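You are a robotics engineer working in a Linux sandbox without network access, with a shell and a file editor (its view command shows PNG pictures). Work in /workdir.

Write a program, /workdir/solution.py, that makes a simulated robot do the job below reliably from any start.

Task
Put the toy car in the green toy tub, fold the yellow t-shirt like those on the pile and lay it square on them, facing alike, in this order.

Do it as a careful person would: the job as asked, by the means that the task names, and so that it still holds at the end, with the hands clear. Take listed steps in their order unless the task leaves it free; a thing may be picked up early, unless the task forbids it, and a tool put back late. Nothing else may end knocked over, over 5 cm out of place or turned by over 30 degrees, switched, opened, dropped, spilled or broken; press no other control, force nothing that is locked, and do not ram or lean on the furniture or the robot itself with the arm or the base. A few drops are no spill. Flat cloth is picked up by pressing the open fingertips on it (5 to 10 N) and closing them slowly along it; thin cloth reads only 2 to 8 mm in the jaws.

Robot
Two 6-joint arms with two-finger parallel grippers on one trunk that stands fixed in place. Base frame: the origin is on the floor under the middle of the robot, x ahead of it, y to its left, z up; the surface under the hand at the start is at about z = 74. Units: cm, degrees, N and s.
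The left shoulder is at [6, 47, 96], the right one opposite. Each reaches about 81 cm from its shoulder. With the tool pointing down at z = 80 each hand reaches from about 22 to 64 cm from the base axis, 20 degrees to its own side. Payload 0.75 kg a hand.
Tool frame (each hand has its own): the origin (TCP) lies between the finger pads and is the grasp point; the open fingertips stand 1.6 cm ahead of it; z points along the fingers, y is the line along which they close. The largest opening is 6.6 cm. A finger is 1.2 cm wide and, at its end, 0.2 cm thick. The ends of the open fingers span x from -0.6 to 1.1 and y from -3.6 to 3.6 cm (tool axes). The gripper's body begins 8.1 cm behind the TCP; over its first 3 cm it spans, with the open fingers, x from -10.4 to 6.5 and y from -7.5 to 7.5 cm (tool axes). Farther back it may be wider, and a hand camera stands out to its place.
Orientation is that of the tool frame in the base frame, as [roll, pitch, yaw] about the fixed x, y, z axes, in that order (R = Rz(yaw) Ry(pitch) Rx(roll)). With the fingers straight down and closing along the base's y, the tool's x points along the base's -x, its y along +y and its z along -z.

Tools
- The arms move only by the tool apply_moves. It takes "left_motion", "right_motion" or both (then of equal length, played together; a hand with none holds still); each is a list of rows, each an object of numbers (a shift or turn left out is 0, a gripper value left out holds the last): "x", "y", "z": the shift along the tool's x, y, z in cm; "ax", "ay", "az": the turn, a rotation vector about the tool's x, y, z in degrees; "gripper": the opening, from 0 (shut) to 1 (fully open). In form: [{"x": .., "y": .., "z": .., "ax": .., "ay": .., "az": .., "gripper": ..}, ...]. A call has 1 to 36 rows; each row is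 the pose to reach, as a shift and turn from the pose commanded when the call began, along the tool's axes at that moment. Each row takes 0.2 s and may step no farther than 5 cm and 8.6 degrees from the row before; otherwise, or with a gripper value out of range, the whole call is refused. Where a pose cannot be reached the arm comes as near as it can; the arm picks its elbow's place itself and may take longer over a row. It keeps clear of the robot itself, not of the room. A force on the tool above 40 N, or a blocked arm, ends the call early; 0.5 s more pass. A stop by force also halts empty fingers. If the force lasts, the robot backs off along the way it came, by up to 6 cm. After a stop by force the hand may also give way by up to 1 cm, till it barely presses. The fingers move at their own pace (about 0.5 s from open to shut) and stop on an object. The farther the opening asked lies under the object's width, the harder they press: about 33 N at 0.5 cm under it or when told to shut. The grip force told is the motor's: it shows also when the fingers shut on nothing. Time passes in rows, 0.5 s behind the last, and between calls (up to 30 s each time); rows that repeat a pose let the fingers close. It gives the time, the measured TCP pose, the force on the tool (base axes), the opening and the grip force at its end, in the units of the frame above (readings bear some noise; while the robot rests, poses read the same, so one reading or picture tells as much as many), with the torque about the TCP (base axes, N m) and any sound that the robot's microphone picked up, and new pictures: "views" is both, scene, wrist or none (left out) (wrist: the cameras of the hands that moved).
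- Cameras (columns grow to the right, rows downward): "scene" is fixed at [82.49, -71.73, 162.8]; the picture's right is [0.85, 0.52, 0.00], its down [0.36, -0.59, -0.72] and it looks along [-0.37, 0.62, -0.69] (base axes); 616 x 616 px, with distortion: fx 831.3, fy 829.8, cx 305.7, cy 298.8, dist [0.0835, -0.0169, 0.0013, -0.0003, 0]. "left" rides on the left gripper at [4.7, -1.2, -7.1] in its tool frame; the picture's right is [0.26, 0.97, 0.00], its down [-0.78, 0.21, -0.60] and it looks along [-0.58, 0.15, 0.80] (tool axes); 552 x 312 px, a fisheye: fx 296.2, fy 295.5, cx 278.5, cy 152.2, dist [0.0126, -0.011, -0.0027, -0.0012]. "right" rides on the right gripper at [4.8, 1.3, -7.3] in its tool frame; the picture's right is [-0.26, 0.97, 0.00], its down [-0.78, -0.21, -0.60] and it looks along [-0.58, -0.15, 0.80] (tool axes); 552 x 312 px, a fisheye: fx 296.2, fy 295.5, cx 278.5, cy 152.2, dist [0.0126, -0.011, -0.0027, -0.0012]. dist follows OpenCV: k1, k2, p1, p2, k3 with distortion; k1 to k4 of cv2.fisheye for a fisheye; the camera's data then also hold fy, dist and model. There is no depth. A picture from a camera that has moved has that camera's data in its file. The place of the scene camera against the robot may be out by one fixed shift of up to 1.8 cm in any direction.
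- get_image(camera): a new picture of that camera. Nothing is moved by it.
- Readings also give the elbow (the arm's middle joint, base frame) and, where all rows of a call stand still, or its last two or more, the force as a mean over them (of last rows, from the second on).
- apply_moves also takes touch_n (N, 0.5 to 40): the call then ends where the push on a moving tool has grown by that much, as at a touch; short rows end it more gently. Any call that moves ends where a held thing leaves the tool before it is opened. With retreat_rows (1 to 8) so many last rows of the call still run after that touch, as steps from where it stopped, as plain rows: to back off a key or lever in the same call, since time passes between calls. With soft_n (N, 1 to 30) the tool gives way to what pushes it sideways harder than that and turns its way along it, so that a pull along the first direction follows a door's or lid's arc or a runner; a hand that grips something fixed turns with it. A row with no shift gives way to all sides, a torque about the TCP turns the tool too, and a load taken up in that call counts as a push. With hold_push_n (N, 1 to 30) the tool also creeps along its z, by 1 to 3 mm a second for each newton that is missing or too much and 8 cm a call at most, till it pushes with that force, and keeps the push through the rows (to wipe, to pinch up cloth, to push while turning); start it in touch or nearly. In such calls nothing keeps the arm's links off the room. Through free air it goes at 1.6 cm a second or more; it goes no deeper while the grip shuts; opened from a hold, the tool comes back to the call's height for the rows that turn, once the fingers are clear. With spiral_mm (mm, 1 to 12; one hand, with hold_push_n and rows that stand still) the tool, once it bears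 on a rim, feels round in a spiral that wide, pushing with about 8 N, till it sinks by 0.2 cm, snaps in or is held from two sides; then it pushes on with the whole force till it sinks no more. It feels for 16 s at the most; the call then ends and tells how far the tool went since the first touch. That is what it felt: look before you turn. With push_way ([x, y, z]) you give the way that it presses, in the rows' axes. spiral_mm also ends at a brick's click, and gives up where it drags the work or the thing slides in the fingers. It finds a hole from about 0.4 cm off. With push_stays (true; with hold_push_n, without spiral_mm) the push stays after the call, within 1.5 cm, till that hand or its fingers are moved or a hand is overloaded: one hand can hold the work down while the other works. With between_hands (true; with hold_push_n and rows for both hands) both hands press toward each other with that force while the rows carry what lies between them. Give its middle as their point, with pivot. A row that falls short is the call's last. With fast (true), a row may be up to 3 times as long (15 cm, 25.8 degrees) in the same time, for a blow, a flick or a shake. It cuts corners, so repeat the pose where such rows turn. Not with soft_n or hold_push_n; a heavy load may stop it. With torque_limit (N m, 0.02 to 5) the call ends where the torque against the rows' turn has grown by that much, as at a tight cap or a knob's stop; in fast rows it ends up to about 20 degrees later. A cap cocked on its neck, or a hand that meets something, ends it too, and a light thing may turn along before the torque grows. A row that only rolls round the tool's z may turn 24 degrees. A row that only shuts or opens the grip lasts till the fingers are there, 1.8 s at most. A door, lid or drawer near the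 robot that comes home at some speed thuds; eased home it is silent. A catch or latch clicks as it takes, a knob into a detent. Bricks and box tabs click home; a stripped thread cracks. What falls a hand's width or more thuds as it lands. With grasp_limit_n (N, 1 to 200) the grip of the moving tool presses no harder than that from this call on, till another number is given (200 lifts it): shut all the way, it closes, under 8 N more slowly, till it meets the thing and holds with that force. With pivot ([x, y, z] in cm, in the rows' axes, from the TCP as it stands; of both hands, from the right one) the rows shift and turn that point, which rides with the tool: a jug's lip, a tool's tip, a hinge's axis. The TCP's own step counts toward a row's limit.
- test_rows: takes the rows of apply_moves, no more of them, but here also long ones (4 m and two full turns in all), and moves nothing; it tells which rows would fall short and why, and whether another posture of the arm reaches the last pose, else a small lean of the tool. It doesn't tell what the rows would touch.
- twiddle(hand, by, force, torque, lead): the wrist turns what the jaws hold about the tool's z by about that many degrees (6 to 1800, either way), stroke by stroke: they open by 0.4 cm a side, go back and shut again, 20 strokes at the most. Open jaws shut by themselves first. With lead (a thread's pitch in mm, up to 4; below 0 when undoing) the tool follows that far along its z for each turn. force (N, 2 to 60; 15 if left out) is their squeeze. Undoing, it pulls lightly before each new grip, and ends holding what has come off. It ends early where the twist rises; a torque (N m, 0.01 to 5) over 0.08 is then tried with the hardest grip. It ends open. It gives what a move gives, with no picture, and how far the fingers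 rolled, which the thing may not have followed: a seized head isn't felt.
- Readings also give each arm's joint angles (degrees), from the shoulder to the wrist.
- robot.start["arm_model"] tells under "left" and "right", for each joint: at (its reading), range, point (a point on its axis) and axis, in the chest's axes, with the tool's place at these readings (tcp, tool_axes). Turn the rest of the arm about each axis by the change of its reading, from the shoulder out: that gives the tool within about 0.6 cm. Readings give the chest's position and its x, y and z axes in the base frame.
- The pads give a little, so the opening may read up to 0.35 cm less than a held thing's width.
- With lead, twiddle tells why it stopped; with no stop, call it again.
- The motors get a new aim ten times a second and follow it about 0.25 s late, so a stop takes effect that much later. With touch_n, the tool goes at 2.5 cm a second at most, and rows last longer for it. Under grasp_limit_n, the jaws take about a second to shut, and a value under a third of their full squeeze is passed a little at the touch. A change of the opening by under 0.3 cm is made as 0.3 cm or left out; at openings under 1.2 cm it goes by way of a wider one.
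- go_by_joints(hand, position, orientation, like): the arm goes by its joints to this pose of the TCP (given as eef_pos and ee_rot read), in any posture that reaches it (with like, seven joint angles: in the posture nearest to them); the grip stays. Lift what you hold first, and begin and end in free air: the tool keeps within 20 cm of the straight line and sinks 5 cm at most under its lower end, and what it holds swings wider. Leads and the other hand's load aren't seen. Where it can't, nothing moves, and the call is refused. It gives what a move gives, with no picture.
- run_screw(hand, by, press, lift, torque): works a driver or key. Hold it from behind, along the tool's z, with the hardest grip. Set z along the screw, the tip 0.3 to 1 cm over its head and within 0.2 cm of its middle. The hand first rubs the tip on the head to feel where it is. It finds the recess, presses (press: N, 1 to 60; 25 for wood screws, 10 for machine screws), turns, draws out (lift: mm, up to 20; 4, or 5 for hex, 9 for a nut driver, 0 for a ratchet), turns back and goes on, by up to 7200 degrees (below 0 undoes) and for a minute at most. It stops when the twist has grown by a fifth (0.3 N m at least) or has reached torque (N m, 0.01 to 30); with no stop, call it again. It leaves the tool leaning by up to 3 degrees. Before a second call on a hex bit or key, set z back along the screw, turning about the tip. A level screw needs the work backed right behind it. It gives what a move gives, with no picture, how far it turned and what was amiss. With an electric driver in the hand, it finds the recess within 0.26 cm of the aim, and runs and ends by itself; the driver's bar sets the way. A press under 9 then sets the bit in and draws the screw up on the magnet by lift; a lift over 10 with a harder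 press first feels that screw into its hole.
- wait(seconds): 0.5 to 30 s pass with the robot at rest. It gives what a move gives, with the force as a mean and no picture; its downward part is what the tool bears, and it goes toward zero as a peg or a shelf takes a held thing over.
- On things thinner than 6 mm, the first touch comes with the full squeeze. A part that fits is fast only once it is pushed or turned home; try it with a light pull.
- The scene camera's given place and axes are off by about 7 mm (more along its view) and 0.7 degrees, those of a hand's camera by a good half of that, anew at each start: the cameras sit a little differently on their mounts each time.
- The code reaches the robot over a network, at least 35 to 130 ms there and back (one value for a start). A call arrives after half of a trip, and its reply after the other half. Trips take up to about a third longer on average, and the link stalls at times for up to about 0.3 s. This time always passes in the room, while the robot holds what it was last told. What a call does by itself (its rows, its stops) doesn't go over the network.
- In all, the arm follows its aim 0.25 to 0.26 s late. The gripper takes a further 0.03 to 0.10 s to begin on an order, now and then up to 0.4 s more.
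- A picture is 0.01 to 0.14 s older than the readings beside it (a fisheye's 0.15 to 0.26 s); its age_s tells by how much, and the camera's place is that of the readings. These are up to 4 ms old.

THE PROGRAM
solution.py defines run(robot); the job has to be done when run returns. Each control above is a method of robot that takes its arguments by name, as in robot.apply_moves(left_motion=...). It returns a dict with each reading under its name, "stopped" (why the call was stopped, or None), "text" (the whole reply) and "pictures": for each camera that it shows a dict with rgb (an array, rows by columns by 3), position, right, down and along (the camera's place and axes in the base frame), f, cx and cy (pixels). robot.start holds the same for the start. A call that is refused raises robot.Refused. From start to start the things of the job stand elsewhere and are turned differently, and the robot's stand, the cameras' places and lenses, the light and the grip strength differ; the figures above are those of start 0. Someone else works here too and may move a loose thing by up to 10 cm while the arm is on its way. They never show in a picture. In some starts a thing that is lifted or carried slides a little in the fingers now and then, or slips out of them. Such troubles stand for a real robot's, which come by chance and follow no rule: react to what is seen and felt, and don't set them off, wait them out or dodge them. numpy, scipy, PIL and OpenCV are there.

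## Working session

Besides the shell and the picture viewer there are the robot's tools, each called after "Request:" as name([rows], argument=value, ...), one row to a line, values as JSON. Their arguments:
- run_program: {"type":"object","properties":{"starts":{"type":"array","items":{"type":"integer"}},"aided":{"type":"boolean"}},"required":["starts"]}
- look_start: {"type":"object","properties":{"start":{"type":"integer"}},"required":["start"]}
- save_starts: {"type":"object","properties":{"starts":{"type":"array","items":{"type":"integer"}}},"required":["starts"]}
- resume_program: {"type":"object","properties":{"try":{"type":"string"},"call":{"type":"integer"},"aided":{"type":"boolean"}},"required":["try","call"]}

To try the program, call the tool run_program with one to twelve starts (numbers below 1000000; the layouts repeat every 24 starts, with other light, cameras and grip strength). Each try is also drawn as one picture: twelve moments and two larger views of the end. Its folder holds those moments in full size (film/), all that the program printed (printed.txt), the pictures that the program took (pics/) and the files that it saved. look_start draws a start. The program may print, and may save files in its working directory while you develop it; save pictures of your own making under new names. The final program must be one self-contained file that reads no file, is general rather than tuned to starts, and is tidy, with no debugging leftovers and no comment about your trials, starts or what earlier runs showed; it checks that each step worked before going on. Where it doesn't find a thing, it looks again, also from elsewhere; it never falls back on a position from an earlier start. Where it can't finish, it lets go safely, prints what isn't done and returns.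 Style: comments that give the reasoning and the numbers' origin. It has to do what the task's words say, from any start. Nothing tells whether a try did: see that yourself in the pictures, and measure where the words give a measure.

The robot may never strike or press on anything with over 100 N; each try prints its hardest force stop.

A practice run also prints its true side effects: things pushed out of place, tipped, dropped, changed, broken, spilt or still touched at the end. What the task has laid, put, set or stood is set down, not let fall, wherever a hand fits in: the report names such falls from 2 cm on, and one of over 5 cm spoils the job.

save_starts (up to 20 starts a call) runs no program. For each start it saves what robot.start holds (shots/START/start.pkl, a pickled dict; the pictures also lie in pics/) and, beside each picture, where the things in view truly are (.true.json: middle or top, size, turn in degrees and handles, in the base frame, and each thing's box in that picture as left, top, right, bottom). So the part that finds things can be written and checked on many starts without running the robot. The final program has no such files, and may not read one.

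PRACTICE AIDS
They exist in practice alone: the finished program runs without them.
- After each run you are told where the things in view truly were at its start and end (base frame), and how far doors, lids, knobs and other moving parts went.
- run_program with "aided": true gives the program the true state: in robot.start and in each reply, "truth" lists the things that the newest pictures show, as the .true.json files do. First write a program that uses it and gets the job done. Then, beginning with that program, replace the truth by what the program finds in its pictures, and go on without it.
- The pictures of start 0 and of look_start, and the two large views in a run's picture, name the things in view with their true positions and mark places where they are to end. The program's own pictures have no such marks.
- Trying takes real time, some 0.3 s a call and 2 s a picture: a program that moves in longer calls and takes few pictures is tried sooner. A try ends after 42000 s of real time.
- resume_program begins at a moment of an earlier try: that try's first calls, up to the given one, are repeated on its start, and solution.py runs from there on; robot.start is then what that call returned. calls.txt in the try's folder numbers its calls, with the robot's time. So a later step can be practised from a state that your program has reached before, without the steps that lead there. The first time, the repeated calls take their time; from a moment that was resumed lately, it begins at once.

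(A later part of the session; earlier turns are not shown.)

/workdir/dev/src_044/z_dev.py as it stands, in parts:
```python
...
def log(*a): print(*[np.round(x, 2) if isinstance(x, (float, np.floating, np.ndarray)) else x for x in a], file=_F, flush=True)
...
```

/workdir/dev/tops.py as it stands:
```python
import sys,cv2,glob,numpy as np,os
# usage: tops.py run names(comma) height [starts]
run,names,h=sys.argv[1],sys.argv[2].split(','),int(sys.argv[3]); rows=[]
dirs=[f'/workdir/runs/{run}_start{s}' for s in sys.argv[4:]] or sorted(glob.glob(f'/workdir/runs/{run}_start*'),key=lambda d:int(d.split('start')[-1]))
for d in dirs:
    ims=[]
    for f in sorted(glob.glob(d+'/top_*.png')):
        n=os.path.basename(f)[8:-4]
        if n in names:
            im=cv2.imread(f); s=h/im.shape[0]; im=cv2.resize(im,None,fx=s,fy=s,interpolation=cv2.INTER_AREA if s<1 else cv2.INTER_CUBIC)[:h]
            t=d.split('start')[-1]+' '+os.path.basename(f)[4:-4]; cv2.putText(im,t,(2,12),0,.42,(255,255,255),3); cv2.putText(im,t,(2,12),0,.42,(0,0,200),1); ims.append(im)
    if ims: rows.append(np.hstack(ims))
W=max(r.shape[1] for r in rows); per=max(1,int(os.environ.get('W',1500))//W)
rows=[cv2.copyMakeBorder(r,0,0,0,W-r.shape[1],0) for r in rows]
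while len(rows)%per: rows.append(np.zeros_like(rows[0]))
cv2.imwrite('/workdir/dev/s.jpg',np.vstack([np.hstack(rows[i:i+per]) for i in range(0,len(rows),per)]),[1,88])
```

```bash
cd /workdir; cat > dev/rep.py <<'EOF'
import glob,re,ast,sys
keys=sys.argv[2].split(',') if len(sys.argv)>2 else []
for d in sorted(glob.glob(f'/workdir/runs/{sys.argv[1]}_start*'),key=lambda d:int(d.split('start')[-1])):
    L=open(d+'/log.txt').read().split('\n'); g=lambda k:[l[len(k):].strip() for l in L if l.startswith(k)]
    P=ast.literal_eval(g('PARAMS')[0]) if g('PARAMS') else {}; sq=lambda s:re.sub(r'\s+',' ',s)
    pk=[re.search(r'size (\S+) (\S+)',l).groups() for l in g('PACKET')]
    print(d.split('start')[-1],' '.join('%s=%g'%(k,round(P[k],1)) for k in keys if k in P),'| p',' '.join(l.split()[-2] for l in g('PINCH')),'| slid',*g('SLID'),'| low',len(g('LOW')),sq(' '.join(g('ROLLS')).split(']')[-1]),'pk',*(pk[0] if pk else ()),'REACH'*any('REACH' in l for l in L),*g('NOT DONE'))
    tz=None
    for l in L:
        m=re.search(r"TRUTH yellow.*'top_z': ([\d.]+)",l)
        if m: tz=m[1]
        if l.startswith('RESULT'): print('     ',sq(l[7:]).replace('corners ','').replace(', ',','),'top',tz)
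EOF
python3 dev/rep.py 044 V,ga; W=1500 python3 dev/tops.py 044 hem,packet,end 150
```

```text
48 V=2 ga=11 | p 0.3 0.34 0.3 0.3 0.65 0.65 | slid -2.38 | low 2  lean 9.77 offset 6.35 pk 22.3 17.86 REACH
      [ 0.13 -0.08] 8.5 size 21.28 17.65 [[-1.9,1.4],[0.7,-1.9],[1.0,-1.8],[-1.7,1.2]] LR 9.51 8.24 top 82.6
50 V=1 ga=11.3 | p 0.29 0.34 0.3 0.3 0.49 0.65 | slid -1.12 | low 1  lean 1.34 offset 6.75 pk 21.8 18.43 
      [-0.47 -0.08] 1.5 size 20.77 17.97 [[-0.4,0.3],[0.1,-0.4],[-0.9,-0.2],[-1.3,0.2]] LR 9.0 8.16 top 82.5
51 V=2 ga=11.3 | p 0.35 0.31 0.31 0.35 0.51 0.62 | slid -1.74 | low 1  lean 1.05 offset 6.58 pk 22.48 17.77 
      [ 0.15 -0.03] -2.0 size 21.76 20.72 [[0.1,1.0],[-0.6,1.7],[-0.3,1.8],[0.4,0.9]] LR 10.06 9.77 top 82.4
53 V=3 ga=10.8 | p 0.34 0.36 0.34 0.36 0.67 0.48 0.74 | slid -2.22 | low 2  lean 1.28 offset 5.83 pk 20.88 18.34 
      [-0.45 0.21] -4.5 size 20.23 20.87 [[0.4,0.4],[-1.3,2.4],[-2.2,2.0],[-0.5,0.8]] LR 10.14 9.16 top 82.8
54 V=2 ga=10.8 | p 0.3 0.33 0.33 0.33 0.53 0.46 0.63 | slid -2.02 | low 2  lean 0.1 offset 5.6 pk 22.15 18.17 
      [-0.41 -0.91] -0.5 size 21.45 19.88 [[0.2,1.8],[0.0,0.1],[-0.8,1.9],[-0.6,-0.1]] LR 8.8 9.93 top 82.7
55 V=1 ga=11 | p 0.3 0.34 0.3 0.34 0.3 0.65 | slid -0.62 | low 3  lean 9.64 offset 6.76 pk 22.56 18.21 
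      [-0.36 0.19] 2.5 size 20.76 18.77 [[-0.7,0.6],[0.1,0.1],[-0.6,-0.3],[-1.4,1.0]] LR 9.65 8.83 top 82.6
59 V=0 ga=10.9 | p 0.3 0.32 0.34 0.34 0.48 0.42 0.43 0.46 0.43 | slid -1.43 | low 4  pk 23.26 17.21  the folded shirt could not be taken up
60 V=1 ga=10.9 | p 0.32 0.32 0.32 0.32 0.48 0.64 | slid -2.04 | low 4  lean 20.0 offset 6.22 pk 24.23 17.0 REACH
      [-1.31 0.51] 5.5 size 20.92 17.56 [[-0.1,0.2],[1.6,-0.7],[-1.1,-1.8],[-2.7,1.3]] LR 9.81 6.74 top 82.6
      [-1.41 0.25] 5.5 size 21.06 17.17 [[0.1,0.3],[1.7,-1.2],[-1.1,-1.7],[-2.8,0.8]] LR 9.39 6.98 top 82.0
      [-1.4 0.16] 5.0 size 21.24 17.09 [[0.2,0.3],[1.7,-1.3],[-1.1,-1.6],[-2.6,0.6]] LR 9.12 7.28 top 82.0
61 V=2 ga=11 | p 0.3 0.3 0.3 0.34 0.49 0.49 0.65 | slid -1.91 | low 2  lean -0.04 offset 5.67 pk 21.73 17.86 
      [-0.42 -0.8 ] 1.5 size 20.99 20.05 [[-0.3,2.1],[0.2,-0.1],[-0.7,1.5],[-1.2,0.5]] LR 9.29 9.81 top 82.0
62 V=2 ga=11.2 | p 0.31 0.34 0.31 0.32 0.61 0.63 | slid -2.49 | low 1  lean 0.33 offset 7.24 pk 22.4 18.76 
      [-0.27 -0.28] -2.5 size 20.66 20.07 [[0.0,0.9],[-0.8,1.2],[-1.4,1.8],[-0.5,0.3]] LR 9.51 9.44 top 81.8
66 V=3 ga=10.6 | p 0.33 0.4 0.33 0.36 0.66 0.46 0.89 | slid -2.26 | low 2  lean -1.77 offset 5.74 pk 19.93 17.94 
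      [-0.41 0.47] -6.0 size 20.18 19.24 [[0.4,-1.0],[-1.6,2.1],[-2.4,1.1],[-0.4,-0.0]] LR 9.66 8.83 top 83.5
71 V=3 ga=11.2 | p 0.3 0.34 0.29 0.35 0.67 0.62 | slid -2.52 | low 1  lean -0.23 offset 6.75 pk 20.22 17.76 
      [0.33 0.2 ] 2.0 size 22.22 18.23 [[-0.5,0.3],[0.1,-0.1],[0.7,-0.5],[0.1,0.7]] LR 9.43 8.69 top 81.8
```

View /workdir/dev/s.jpg

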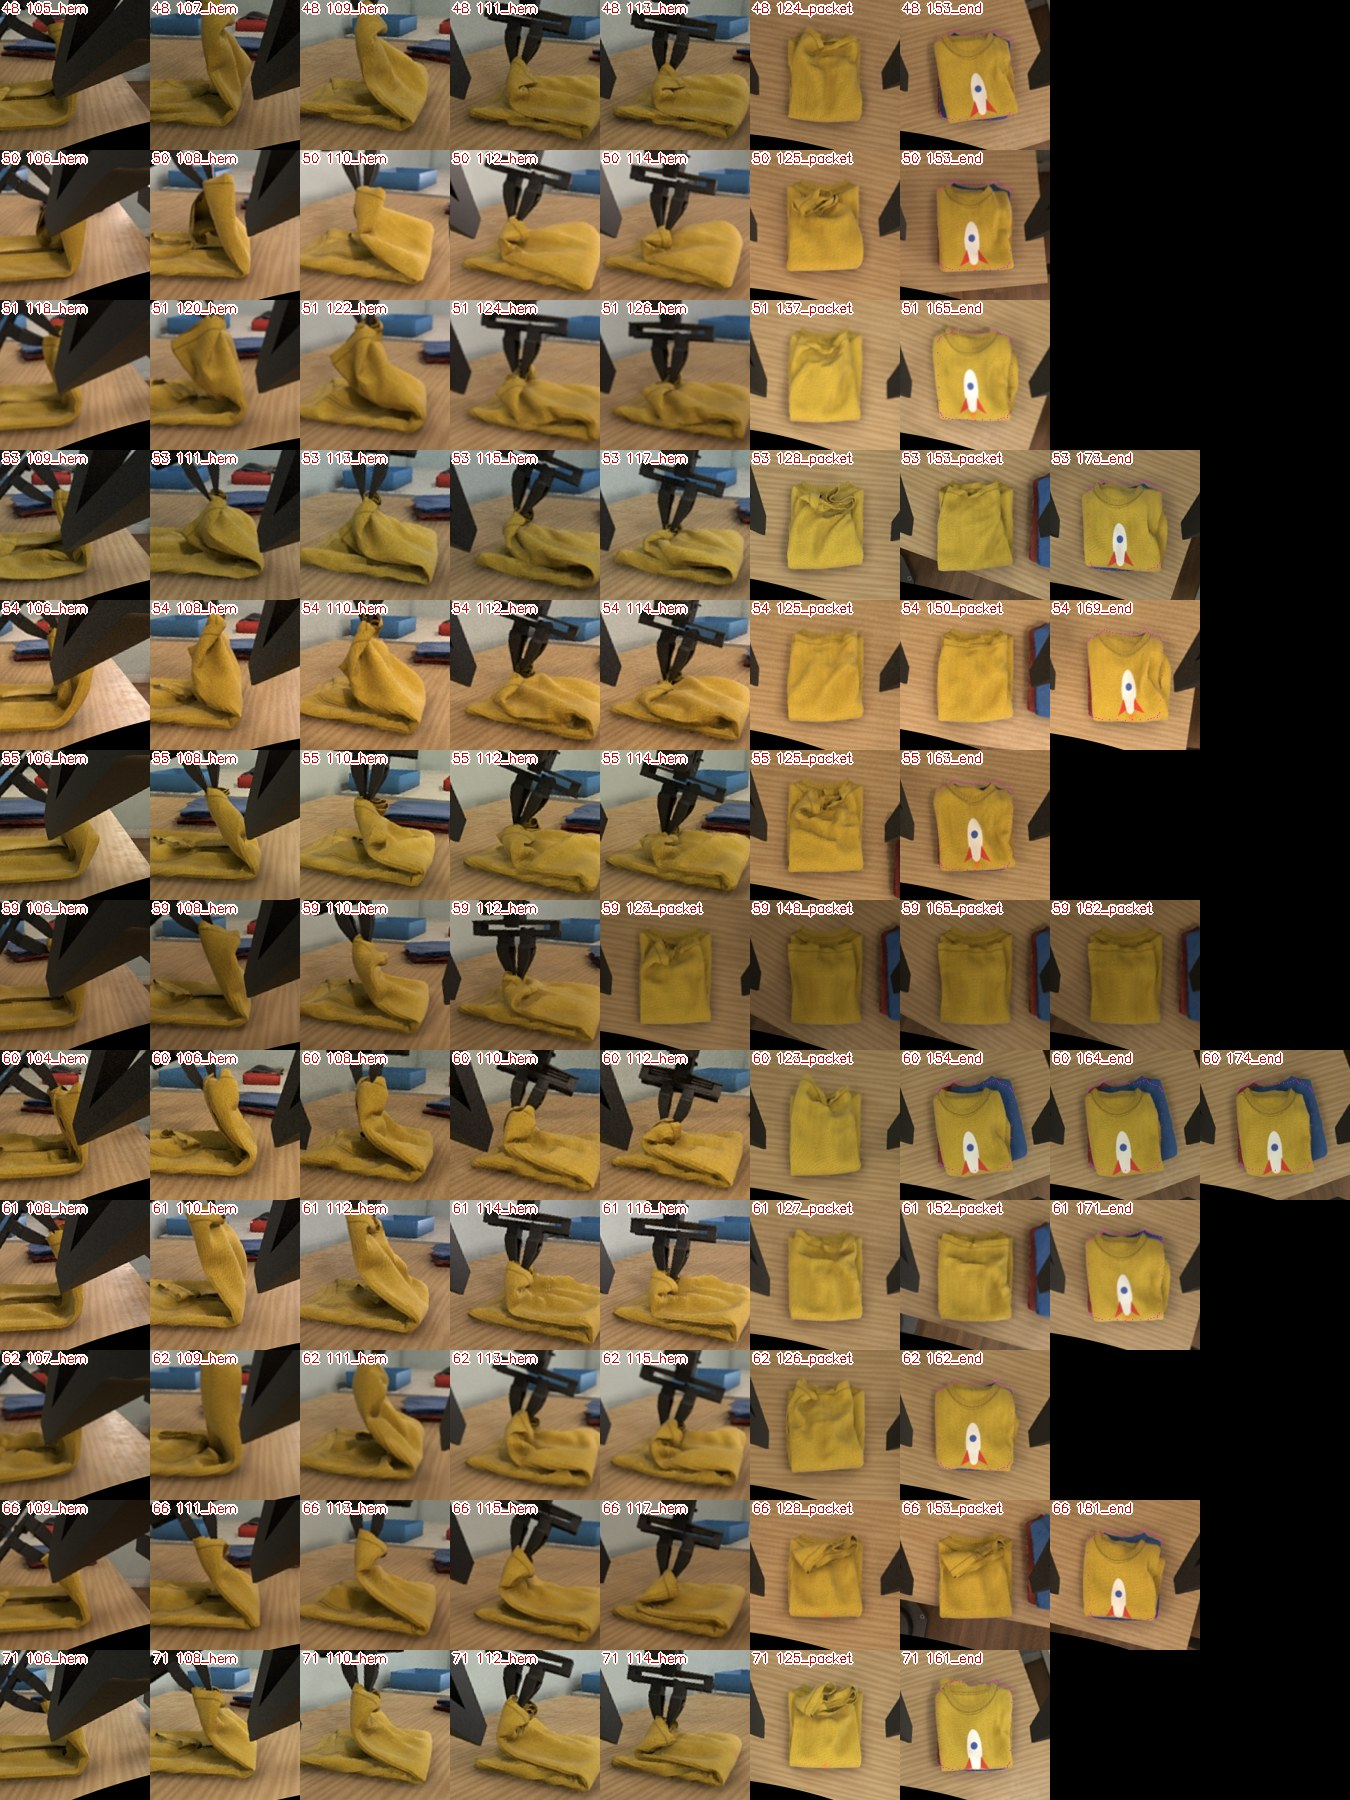

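```bash
cd /workdir
for s in 59 60 48; do echo == $s; awk '/^LINE/{n=NR} {a[NR]=$0} END{for(i=1;i<=NR;i++) print a[i]}' runs/044_start$s/log.txt | grep -E "scoop|^LOW|^PINCH|page_turn|END off|ROLLS|REACH" | tail -n +5 | sed -E 's/<put_on_pile//; s/ F \[/ F[/' | cut -c1-125 | head -$([ $s = 59 ] && echo 18 || echo 24); done
```

```text
== 59
PINCH 0.48 33.2
132 set_on<scoop r 262.5 [ 33.2 -48.6  81.9] err [0.3 0.  0.5] F[1.6, 0.2, 4.1] op 6.59 0.1  
133 set_on<scoop r 263.7 [ 33.3 -48.6  78.3] err [ 0.  -0.2  0.4] F[-1.3, -2.4, 4.8] op 6.59 0.1  
134 set_on<scoop r 266.3 [ 33.2 -48.4  78.3] err [ 0.1 -0.1 -0.7] F[-2.3, -2.8, 5.5] op 6.59 0.1  
135 scoop r 267.7 [ 33.2 -48.4  77.8] err [0.2 0.1 0.3] F[3.4, 0.7, -8.2] op 6.59 0.3  
136 scoop r 269.1 [ 34.4 -50.8  77.8] err [0.1 0.3 0.5] F[2.8, 3.2, -8.0] op 6.59 0.0  
LOW [ 0.3  -1.14]
137 scoop r 270.4 [ 34.3 -50.6  77.9] err [0.  0.  0.4] F[0.1, -0.3, -7.9] op 5.5 0.1  
138 scoop r 271.7 [ 34.2 -50.4  77.6] err [ 0.2 -0.   0.7] F[0.9, -0.1, 3.1] op 4.4 0.1  
139 scoop r 273.0 [ 34.1 -50.2  77.3] err [ 0.1 -0.1  0.8] F[-2.0, -2.0, 4.6] op 3.3 0.0  
140 scoop r 274.3 [ 34. -50.  77.] err [ 0.1 -0.1  0.8] F[-1.4, -2.9, 4.0] op 2.21 0.1  
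141 scoop r 275.6 [ 33.9 -49.8  76.7] err [ 0.1 -0.   0.8] F[-2.0, -3.5, 4.8] op 1.1 0.2  
142 scoop r 276.4 [ 33.8 -49.7  76.4] err [ 0.2 -0.1  0.8] F[-1.2, -2.2, 4.0] op 0.42 33.6  
143 scoop r 277.6 [ 33.8 -49.7  76.4] err [ 0.2 -0.   0.8] F[0.0, -0.9, 3.7] op 0.42 33.1  
144 lift<scoop r 278.9 [ 33.8 -49.7  78.6] err [0.2 0.  0.3] F[3.1, 0.2, -8.4] op 0.42 33.6  
PINCH 0.42 33.6
149 set_on<scoop r 288.2 [ 32.9 -48.   81.9] err [0.3 0.  0.5] F[1.7, 0.7, 5.0] op 6.59 0.0  
150 set_on<scoop r 289.4 [ 32.9 -48.1  78.3] err [ 0.  -0.2  0.6] F[-2.3, -2.6, 5.1] op 6.59 0.3  
== 60
PINCH 0.48 26.5
132 set_on<scoop r 264.3 [ 49.5 -22.9  81.5] err [ 0.2 -0.1  0. ] F[-11.2, -10.8, 4.8] op 6.56 0.1  
133 set_on<scoop r 265.5 [ 49.5 -22.9  77.8] err [ 0.1 -0.   0.1] F[-9.4, -11.4, 5.6] op 6.56 0.0  
134 set_on<scoop r 268.0 [ 49.4 -22.8  77.8] err [ 0.2  0.  -0.5] F[4.9, 7.4, 6.6] op 6.4 0.1  REACH
135 scoop r 269.0 [ 49.5 -22.9  77.5] err [-0.   0.  -0.2] F[5.6, 7.1, 5.4] op 6.4 0.0  
136 scoop r 270.5 [ 48.7 -25.4  77.5] err [-0.1  1.7 -0.2] F[8.9, 15.0, 3.5] op 6.52 0.0  
LOW [-0.54  0.08]
137 scoop r 271.4 [ 48.7 -25.4  77.8] err [-0.2  1.6 -0.5] F[8.6, 13.8, 1.7] op 6.52 0.0  
LOW [-0.63 -0.1 ]
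138 scoop r 272.2 [ 48.7 -25.4  78.1] err [-0.3  1.4 -0.8] F[7.7, 12.2, -0.2] op 6.52 0.1  
LOW [-0.67 -0.25]
139 scoop r 273.1 [ 48.7 -25.4  78.4] err [-0.4  1.2 -1.1] F[4.7, 9.1, -0.6] op 6.56 0.0  
LOW [-0.75 -0.5 ]
140 scoop r 274.5 [ 48.8 -25.2  78.8] err [-0.3  0.1 -1.6] F[6.3, 6.6, -6.6] op 5.52 0.0  
141 scoop r 275.8 [ 48.8 -25.   78.4] err [-0.2  0.1 -0.8] F[-8.3, -8.7, 3.6] op 4.44 0.1  
142 scoop r 276.7 [ 48.9 -24.8  78.1] err [-0.1  0.1 -0.8] F[-9.4, -10.1, 3.8] op 3.32 0.2  
143 scoop r 278.1 [ 49.  -24.6  77.8] err [-0.1  0.1 -0.8] F[-7.2, -8.4, 3.7] op 2.16 0.0  
144 scoop r 279.4 [ 49.1 -24.4  77.5] err [-0.1 -0.1 -0.8] F[-10.1, -9.9, 5.1] op 1.36 1.1  
145 scoop r 280.3 [ 49.1 -24.1  77.2] err [-0.1 -0.1 -0.6] F[-9.7, -11.2, 6.5] op 0.64 22.2  
146 scoop r 281.6 [ 49.1 -24.1  77.2] err [-0.1 -0.  -0.6] F[-9.3, -10.0, 4.3] op 0.64 23.0  
147 lift<scoop r 282.4 [ 49.1 -24.2  78.1] err [-0.2 -0.  -1.5] F[8.6, 8.6, -5.6] op 0.64 22.7  
PINCH 0.64 22.7
ROLLS [-40, 10, 55, 55, 55, 55, 55] lean 20.0 offset 6.22
148 lead<page_turn r 290.6 [ 36.2 -56.8  81.4] err [ 0.   0.4 -1.1] F[-0.6, -0.3, 3.6] op 0.64 22.3  
== 48
PINCH 0.3 32.5
PINCH 0.65 17.0
133 set_on<scoop r 238.7 [ 55.1 -38.5  80.4] err [ 0.  -0.7  0.1] F[-14.0, -7.4, 4.0] op 6.61 0.0  
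134 set_on<scoop r 239.8 [ 55.1 -38.5  76.7] err [ 0.1 -0.7  0.2] F[-11.6, -6.2, 3.9] op 6.61 0.0  
135 set_on<scoop r 242.3 [ 54.9 -37.7  76.7] err [ 0.2 -0.7 -0.6] F[1.6, 1.2, 6.2] op 6.5 0.1  
136 scoop r 243.7 [ 55.  -37.8  76.3] err [ 0.2 -0.7 -0.2] F[5.0, 1.6, -2.0] op 6.57 0.1  
137 scoop r 245.1 [ 54.1 -40.4  76.3] err [-0.1  0.8 -0.2] F[12.9, 10.5, -3.1] op 6.57 0.1  
LOW [-0.54 -0.08]
138 scoop r 245.8 [ 54.1 -40.4  76.6] err [-0.2  0.2 -0.5] F[14.2, 8.8, -5.5] op 6.61 0.0  
LOW [-0.51 -0.77]
139 scoop r 247.0 [ 54.2 -40.2  76.7] err [-0.3 -0.4 -0.4] F[-5.7, -2.2, -1.9] op 5.51 0.0  
140 scoop r 248.3 [ 54.2 -40.   76.4] err [ 0.  -0.4  0.4] F[-7.4, -3.6, 2.7] op 4.41 0.0  
141 scoop r 249.5 [ 54.3 -39.7  76.1] err [ 0.2 -0.6  0.5] F[-13.0, -6.1, 4.9] op 3.31 0.0  
142 scoop r 250.3 [ 54.4 -39.5  75.7] err [ 0.2 -0.7  0.5] F[-15.0, -6.2, 4.3] op 2.2 0.1  
143 scoop r 251.5 [ 54.4 -39.3  75.4] err [ 0.2 -0.8  0.5] F[-10.0, -6.1, 3.4] op 1.41 0.3  
144 scoop r 252.3 [ 54.5 -39.1  75.1] err [ 0.2 -0.9  0.6] F[-14.5, -8.3, 5.4] op 0.65 19.4  
145 scoop r 253.4 [ 54.5 -39.1  75.1] err [ 0.2 -0.8  0.5] F[-13.6, -6.6, 4.8] op 0.65 19.6  
146 lift<scoop r 254.4 [ 54.5 -39.2  77.1] err [-0.1 -0.9 -1. ] F[10.0, 4.4, -6.8] op 0.65 19.8  
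PINCH 0.65 19.8
ROLLS [-40, 10, 55, 55, 55, 55, 55] lean 9.77 offset 6.35
147 lead<page_turn r 262.2 [ 45.6 -74.1  82.6] err [ 0.3 -0.5 -0.1] F[1.6, -5.1, 0.5] op 0.49 33.0  
148 lead<page_turn r 263.0 [ 45.9 -73.   82.1] err [ 0.3 -0.4 -0.6] F[6.4, -8.1, -2.7] op 0.49 33.6  
END off [ 0.22 -5.92] 6.89 0.49
149 page_turn r 264.3 [ 46.3 -72.1  83.4] err [ 0.1 -0.3 -1. ] F[7.0, -10.3, -5.9] op 4.03 0.1  
```

```bash
cd /workdir && grep -H REACH runs/044_start*/log.txt | cut -c1-170; python3 - <<'EOF'
import cv2,numpy as np,glob
ims=[]
for r,s in (('044',48),('043',24),('039',0),('044',60),('043',36),('039',12)):
    d=f'/workdir/runs/{r}_start{s}'
    col=[cv2.resize(cv2.imread(sorted(glob.glob(d+f'/top_*_{n}.png'))[k]),(250,250)) for n,k in (('lined',-1),('end',0),('side',0))]
    ims.append(np.vstack(col))
cv2.imwrite('/workdir/dev/s.jpg',np.hstack(ims),[1,88])
EOF
```

```text
runs/044_start48/log.txt:66 lead<turn_sleeve r 115.5 [ 62.4 -21.9  76.5] err [ 0.5 -2.8  1.8] F [3.9, 3.3, 0.5] op 0.34 33.2  REACH
runs/044_start60/log.txt:134 set_on<scoop r 268.0 [ 49.4 -22.8  77.8] err [ 0.2  0.  -0.5] F [4.9, 7.4, 6.6] op 6.4 0.1  REACH
```

View /workdir/dev/s.jpg

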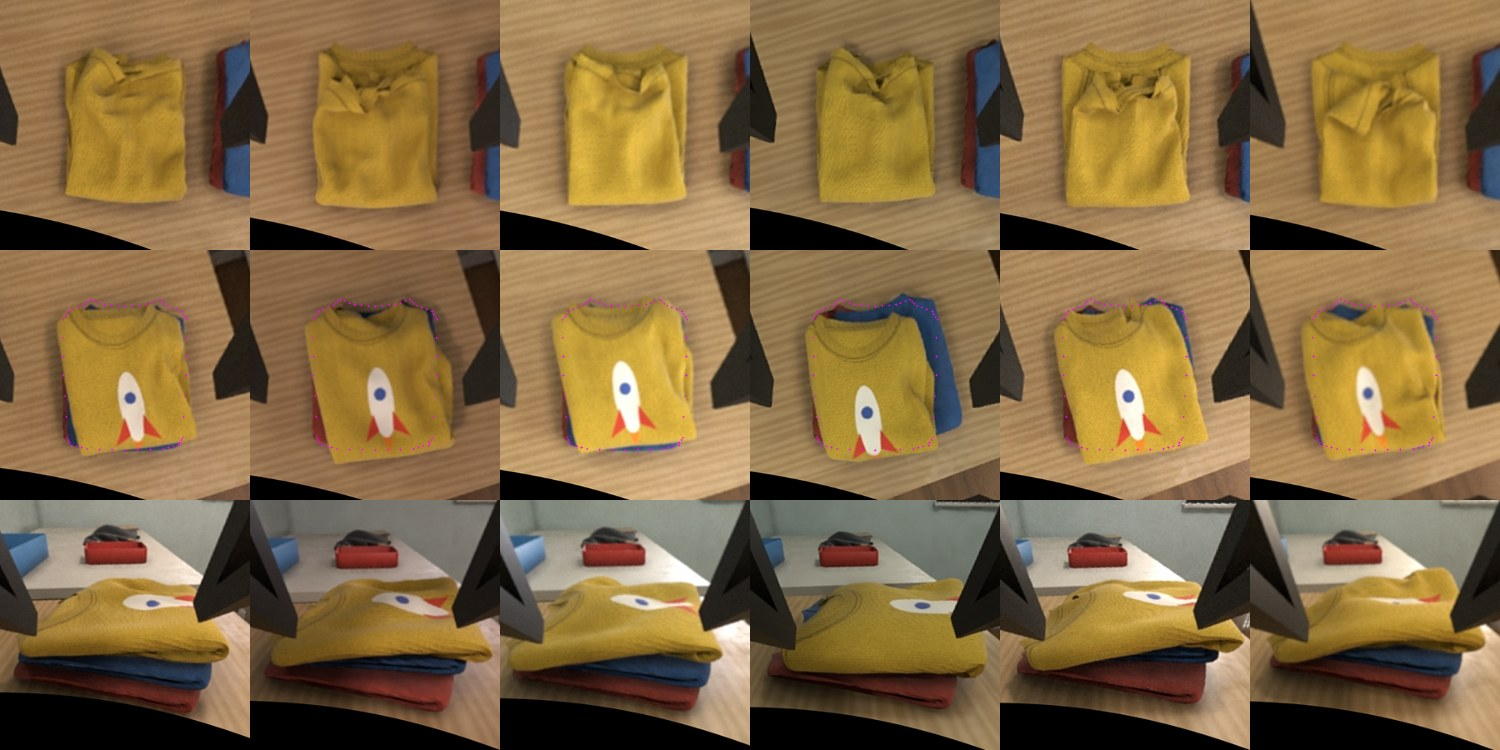

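```bash
cd /workdir && ls dev dev/src dev/x && wc -l dev/src/*
```

```text
dev:
brief.py
build.py
cam.py
camfits.pkl
dry.py
e1.py
e2.py
e3.py
e4.py
e5.py
e6.py
e7.py
fake.py
fit0.py
fk.sh
kin.py
lib0.py
lib1.py
m0.jpg
m1.jpg
m2.jpg
mont.py
rep.py
row.py
s.jpg
see.sh
sheet.py
src
src_011
src_027
src_037
src_039
src_043
src_044
strips.py
sum.py
top.py
tops.py
tz.py
view.py
x
x2.sh
xb.py
xr.py

dev/src:
a_geometry.py
b_arm.py
c_vision.py
d_car.py
e_shirt.py
f_run.py
z_dev.py

dev/x:
b1.py
b2.py
base.py
f1.py
f2.py
h1.py
h2.py
h3.py
k1.py
k2.py
p1.py
p2.py
p3.py
s1.py
  131 dev/src/a_geometry.py
  266 dev/src/b_arm.py
  186 dev/src/c_vision.py
  152 dev/src/d_car.py
  411 dev/src/e_shirt.py
   60 dev/src/f_run.py
   52 dev/src/z_dev.py
 1258 total
```

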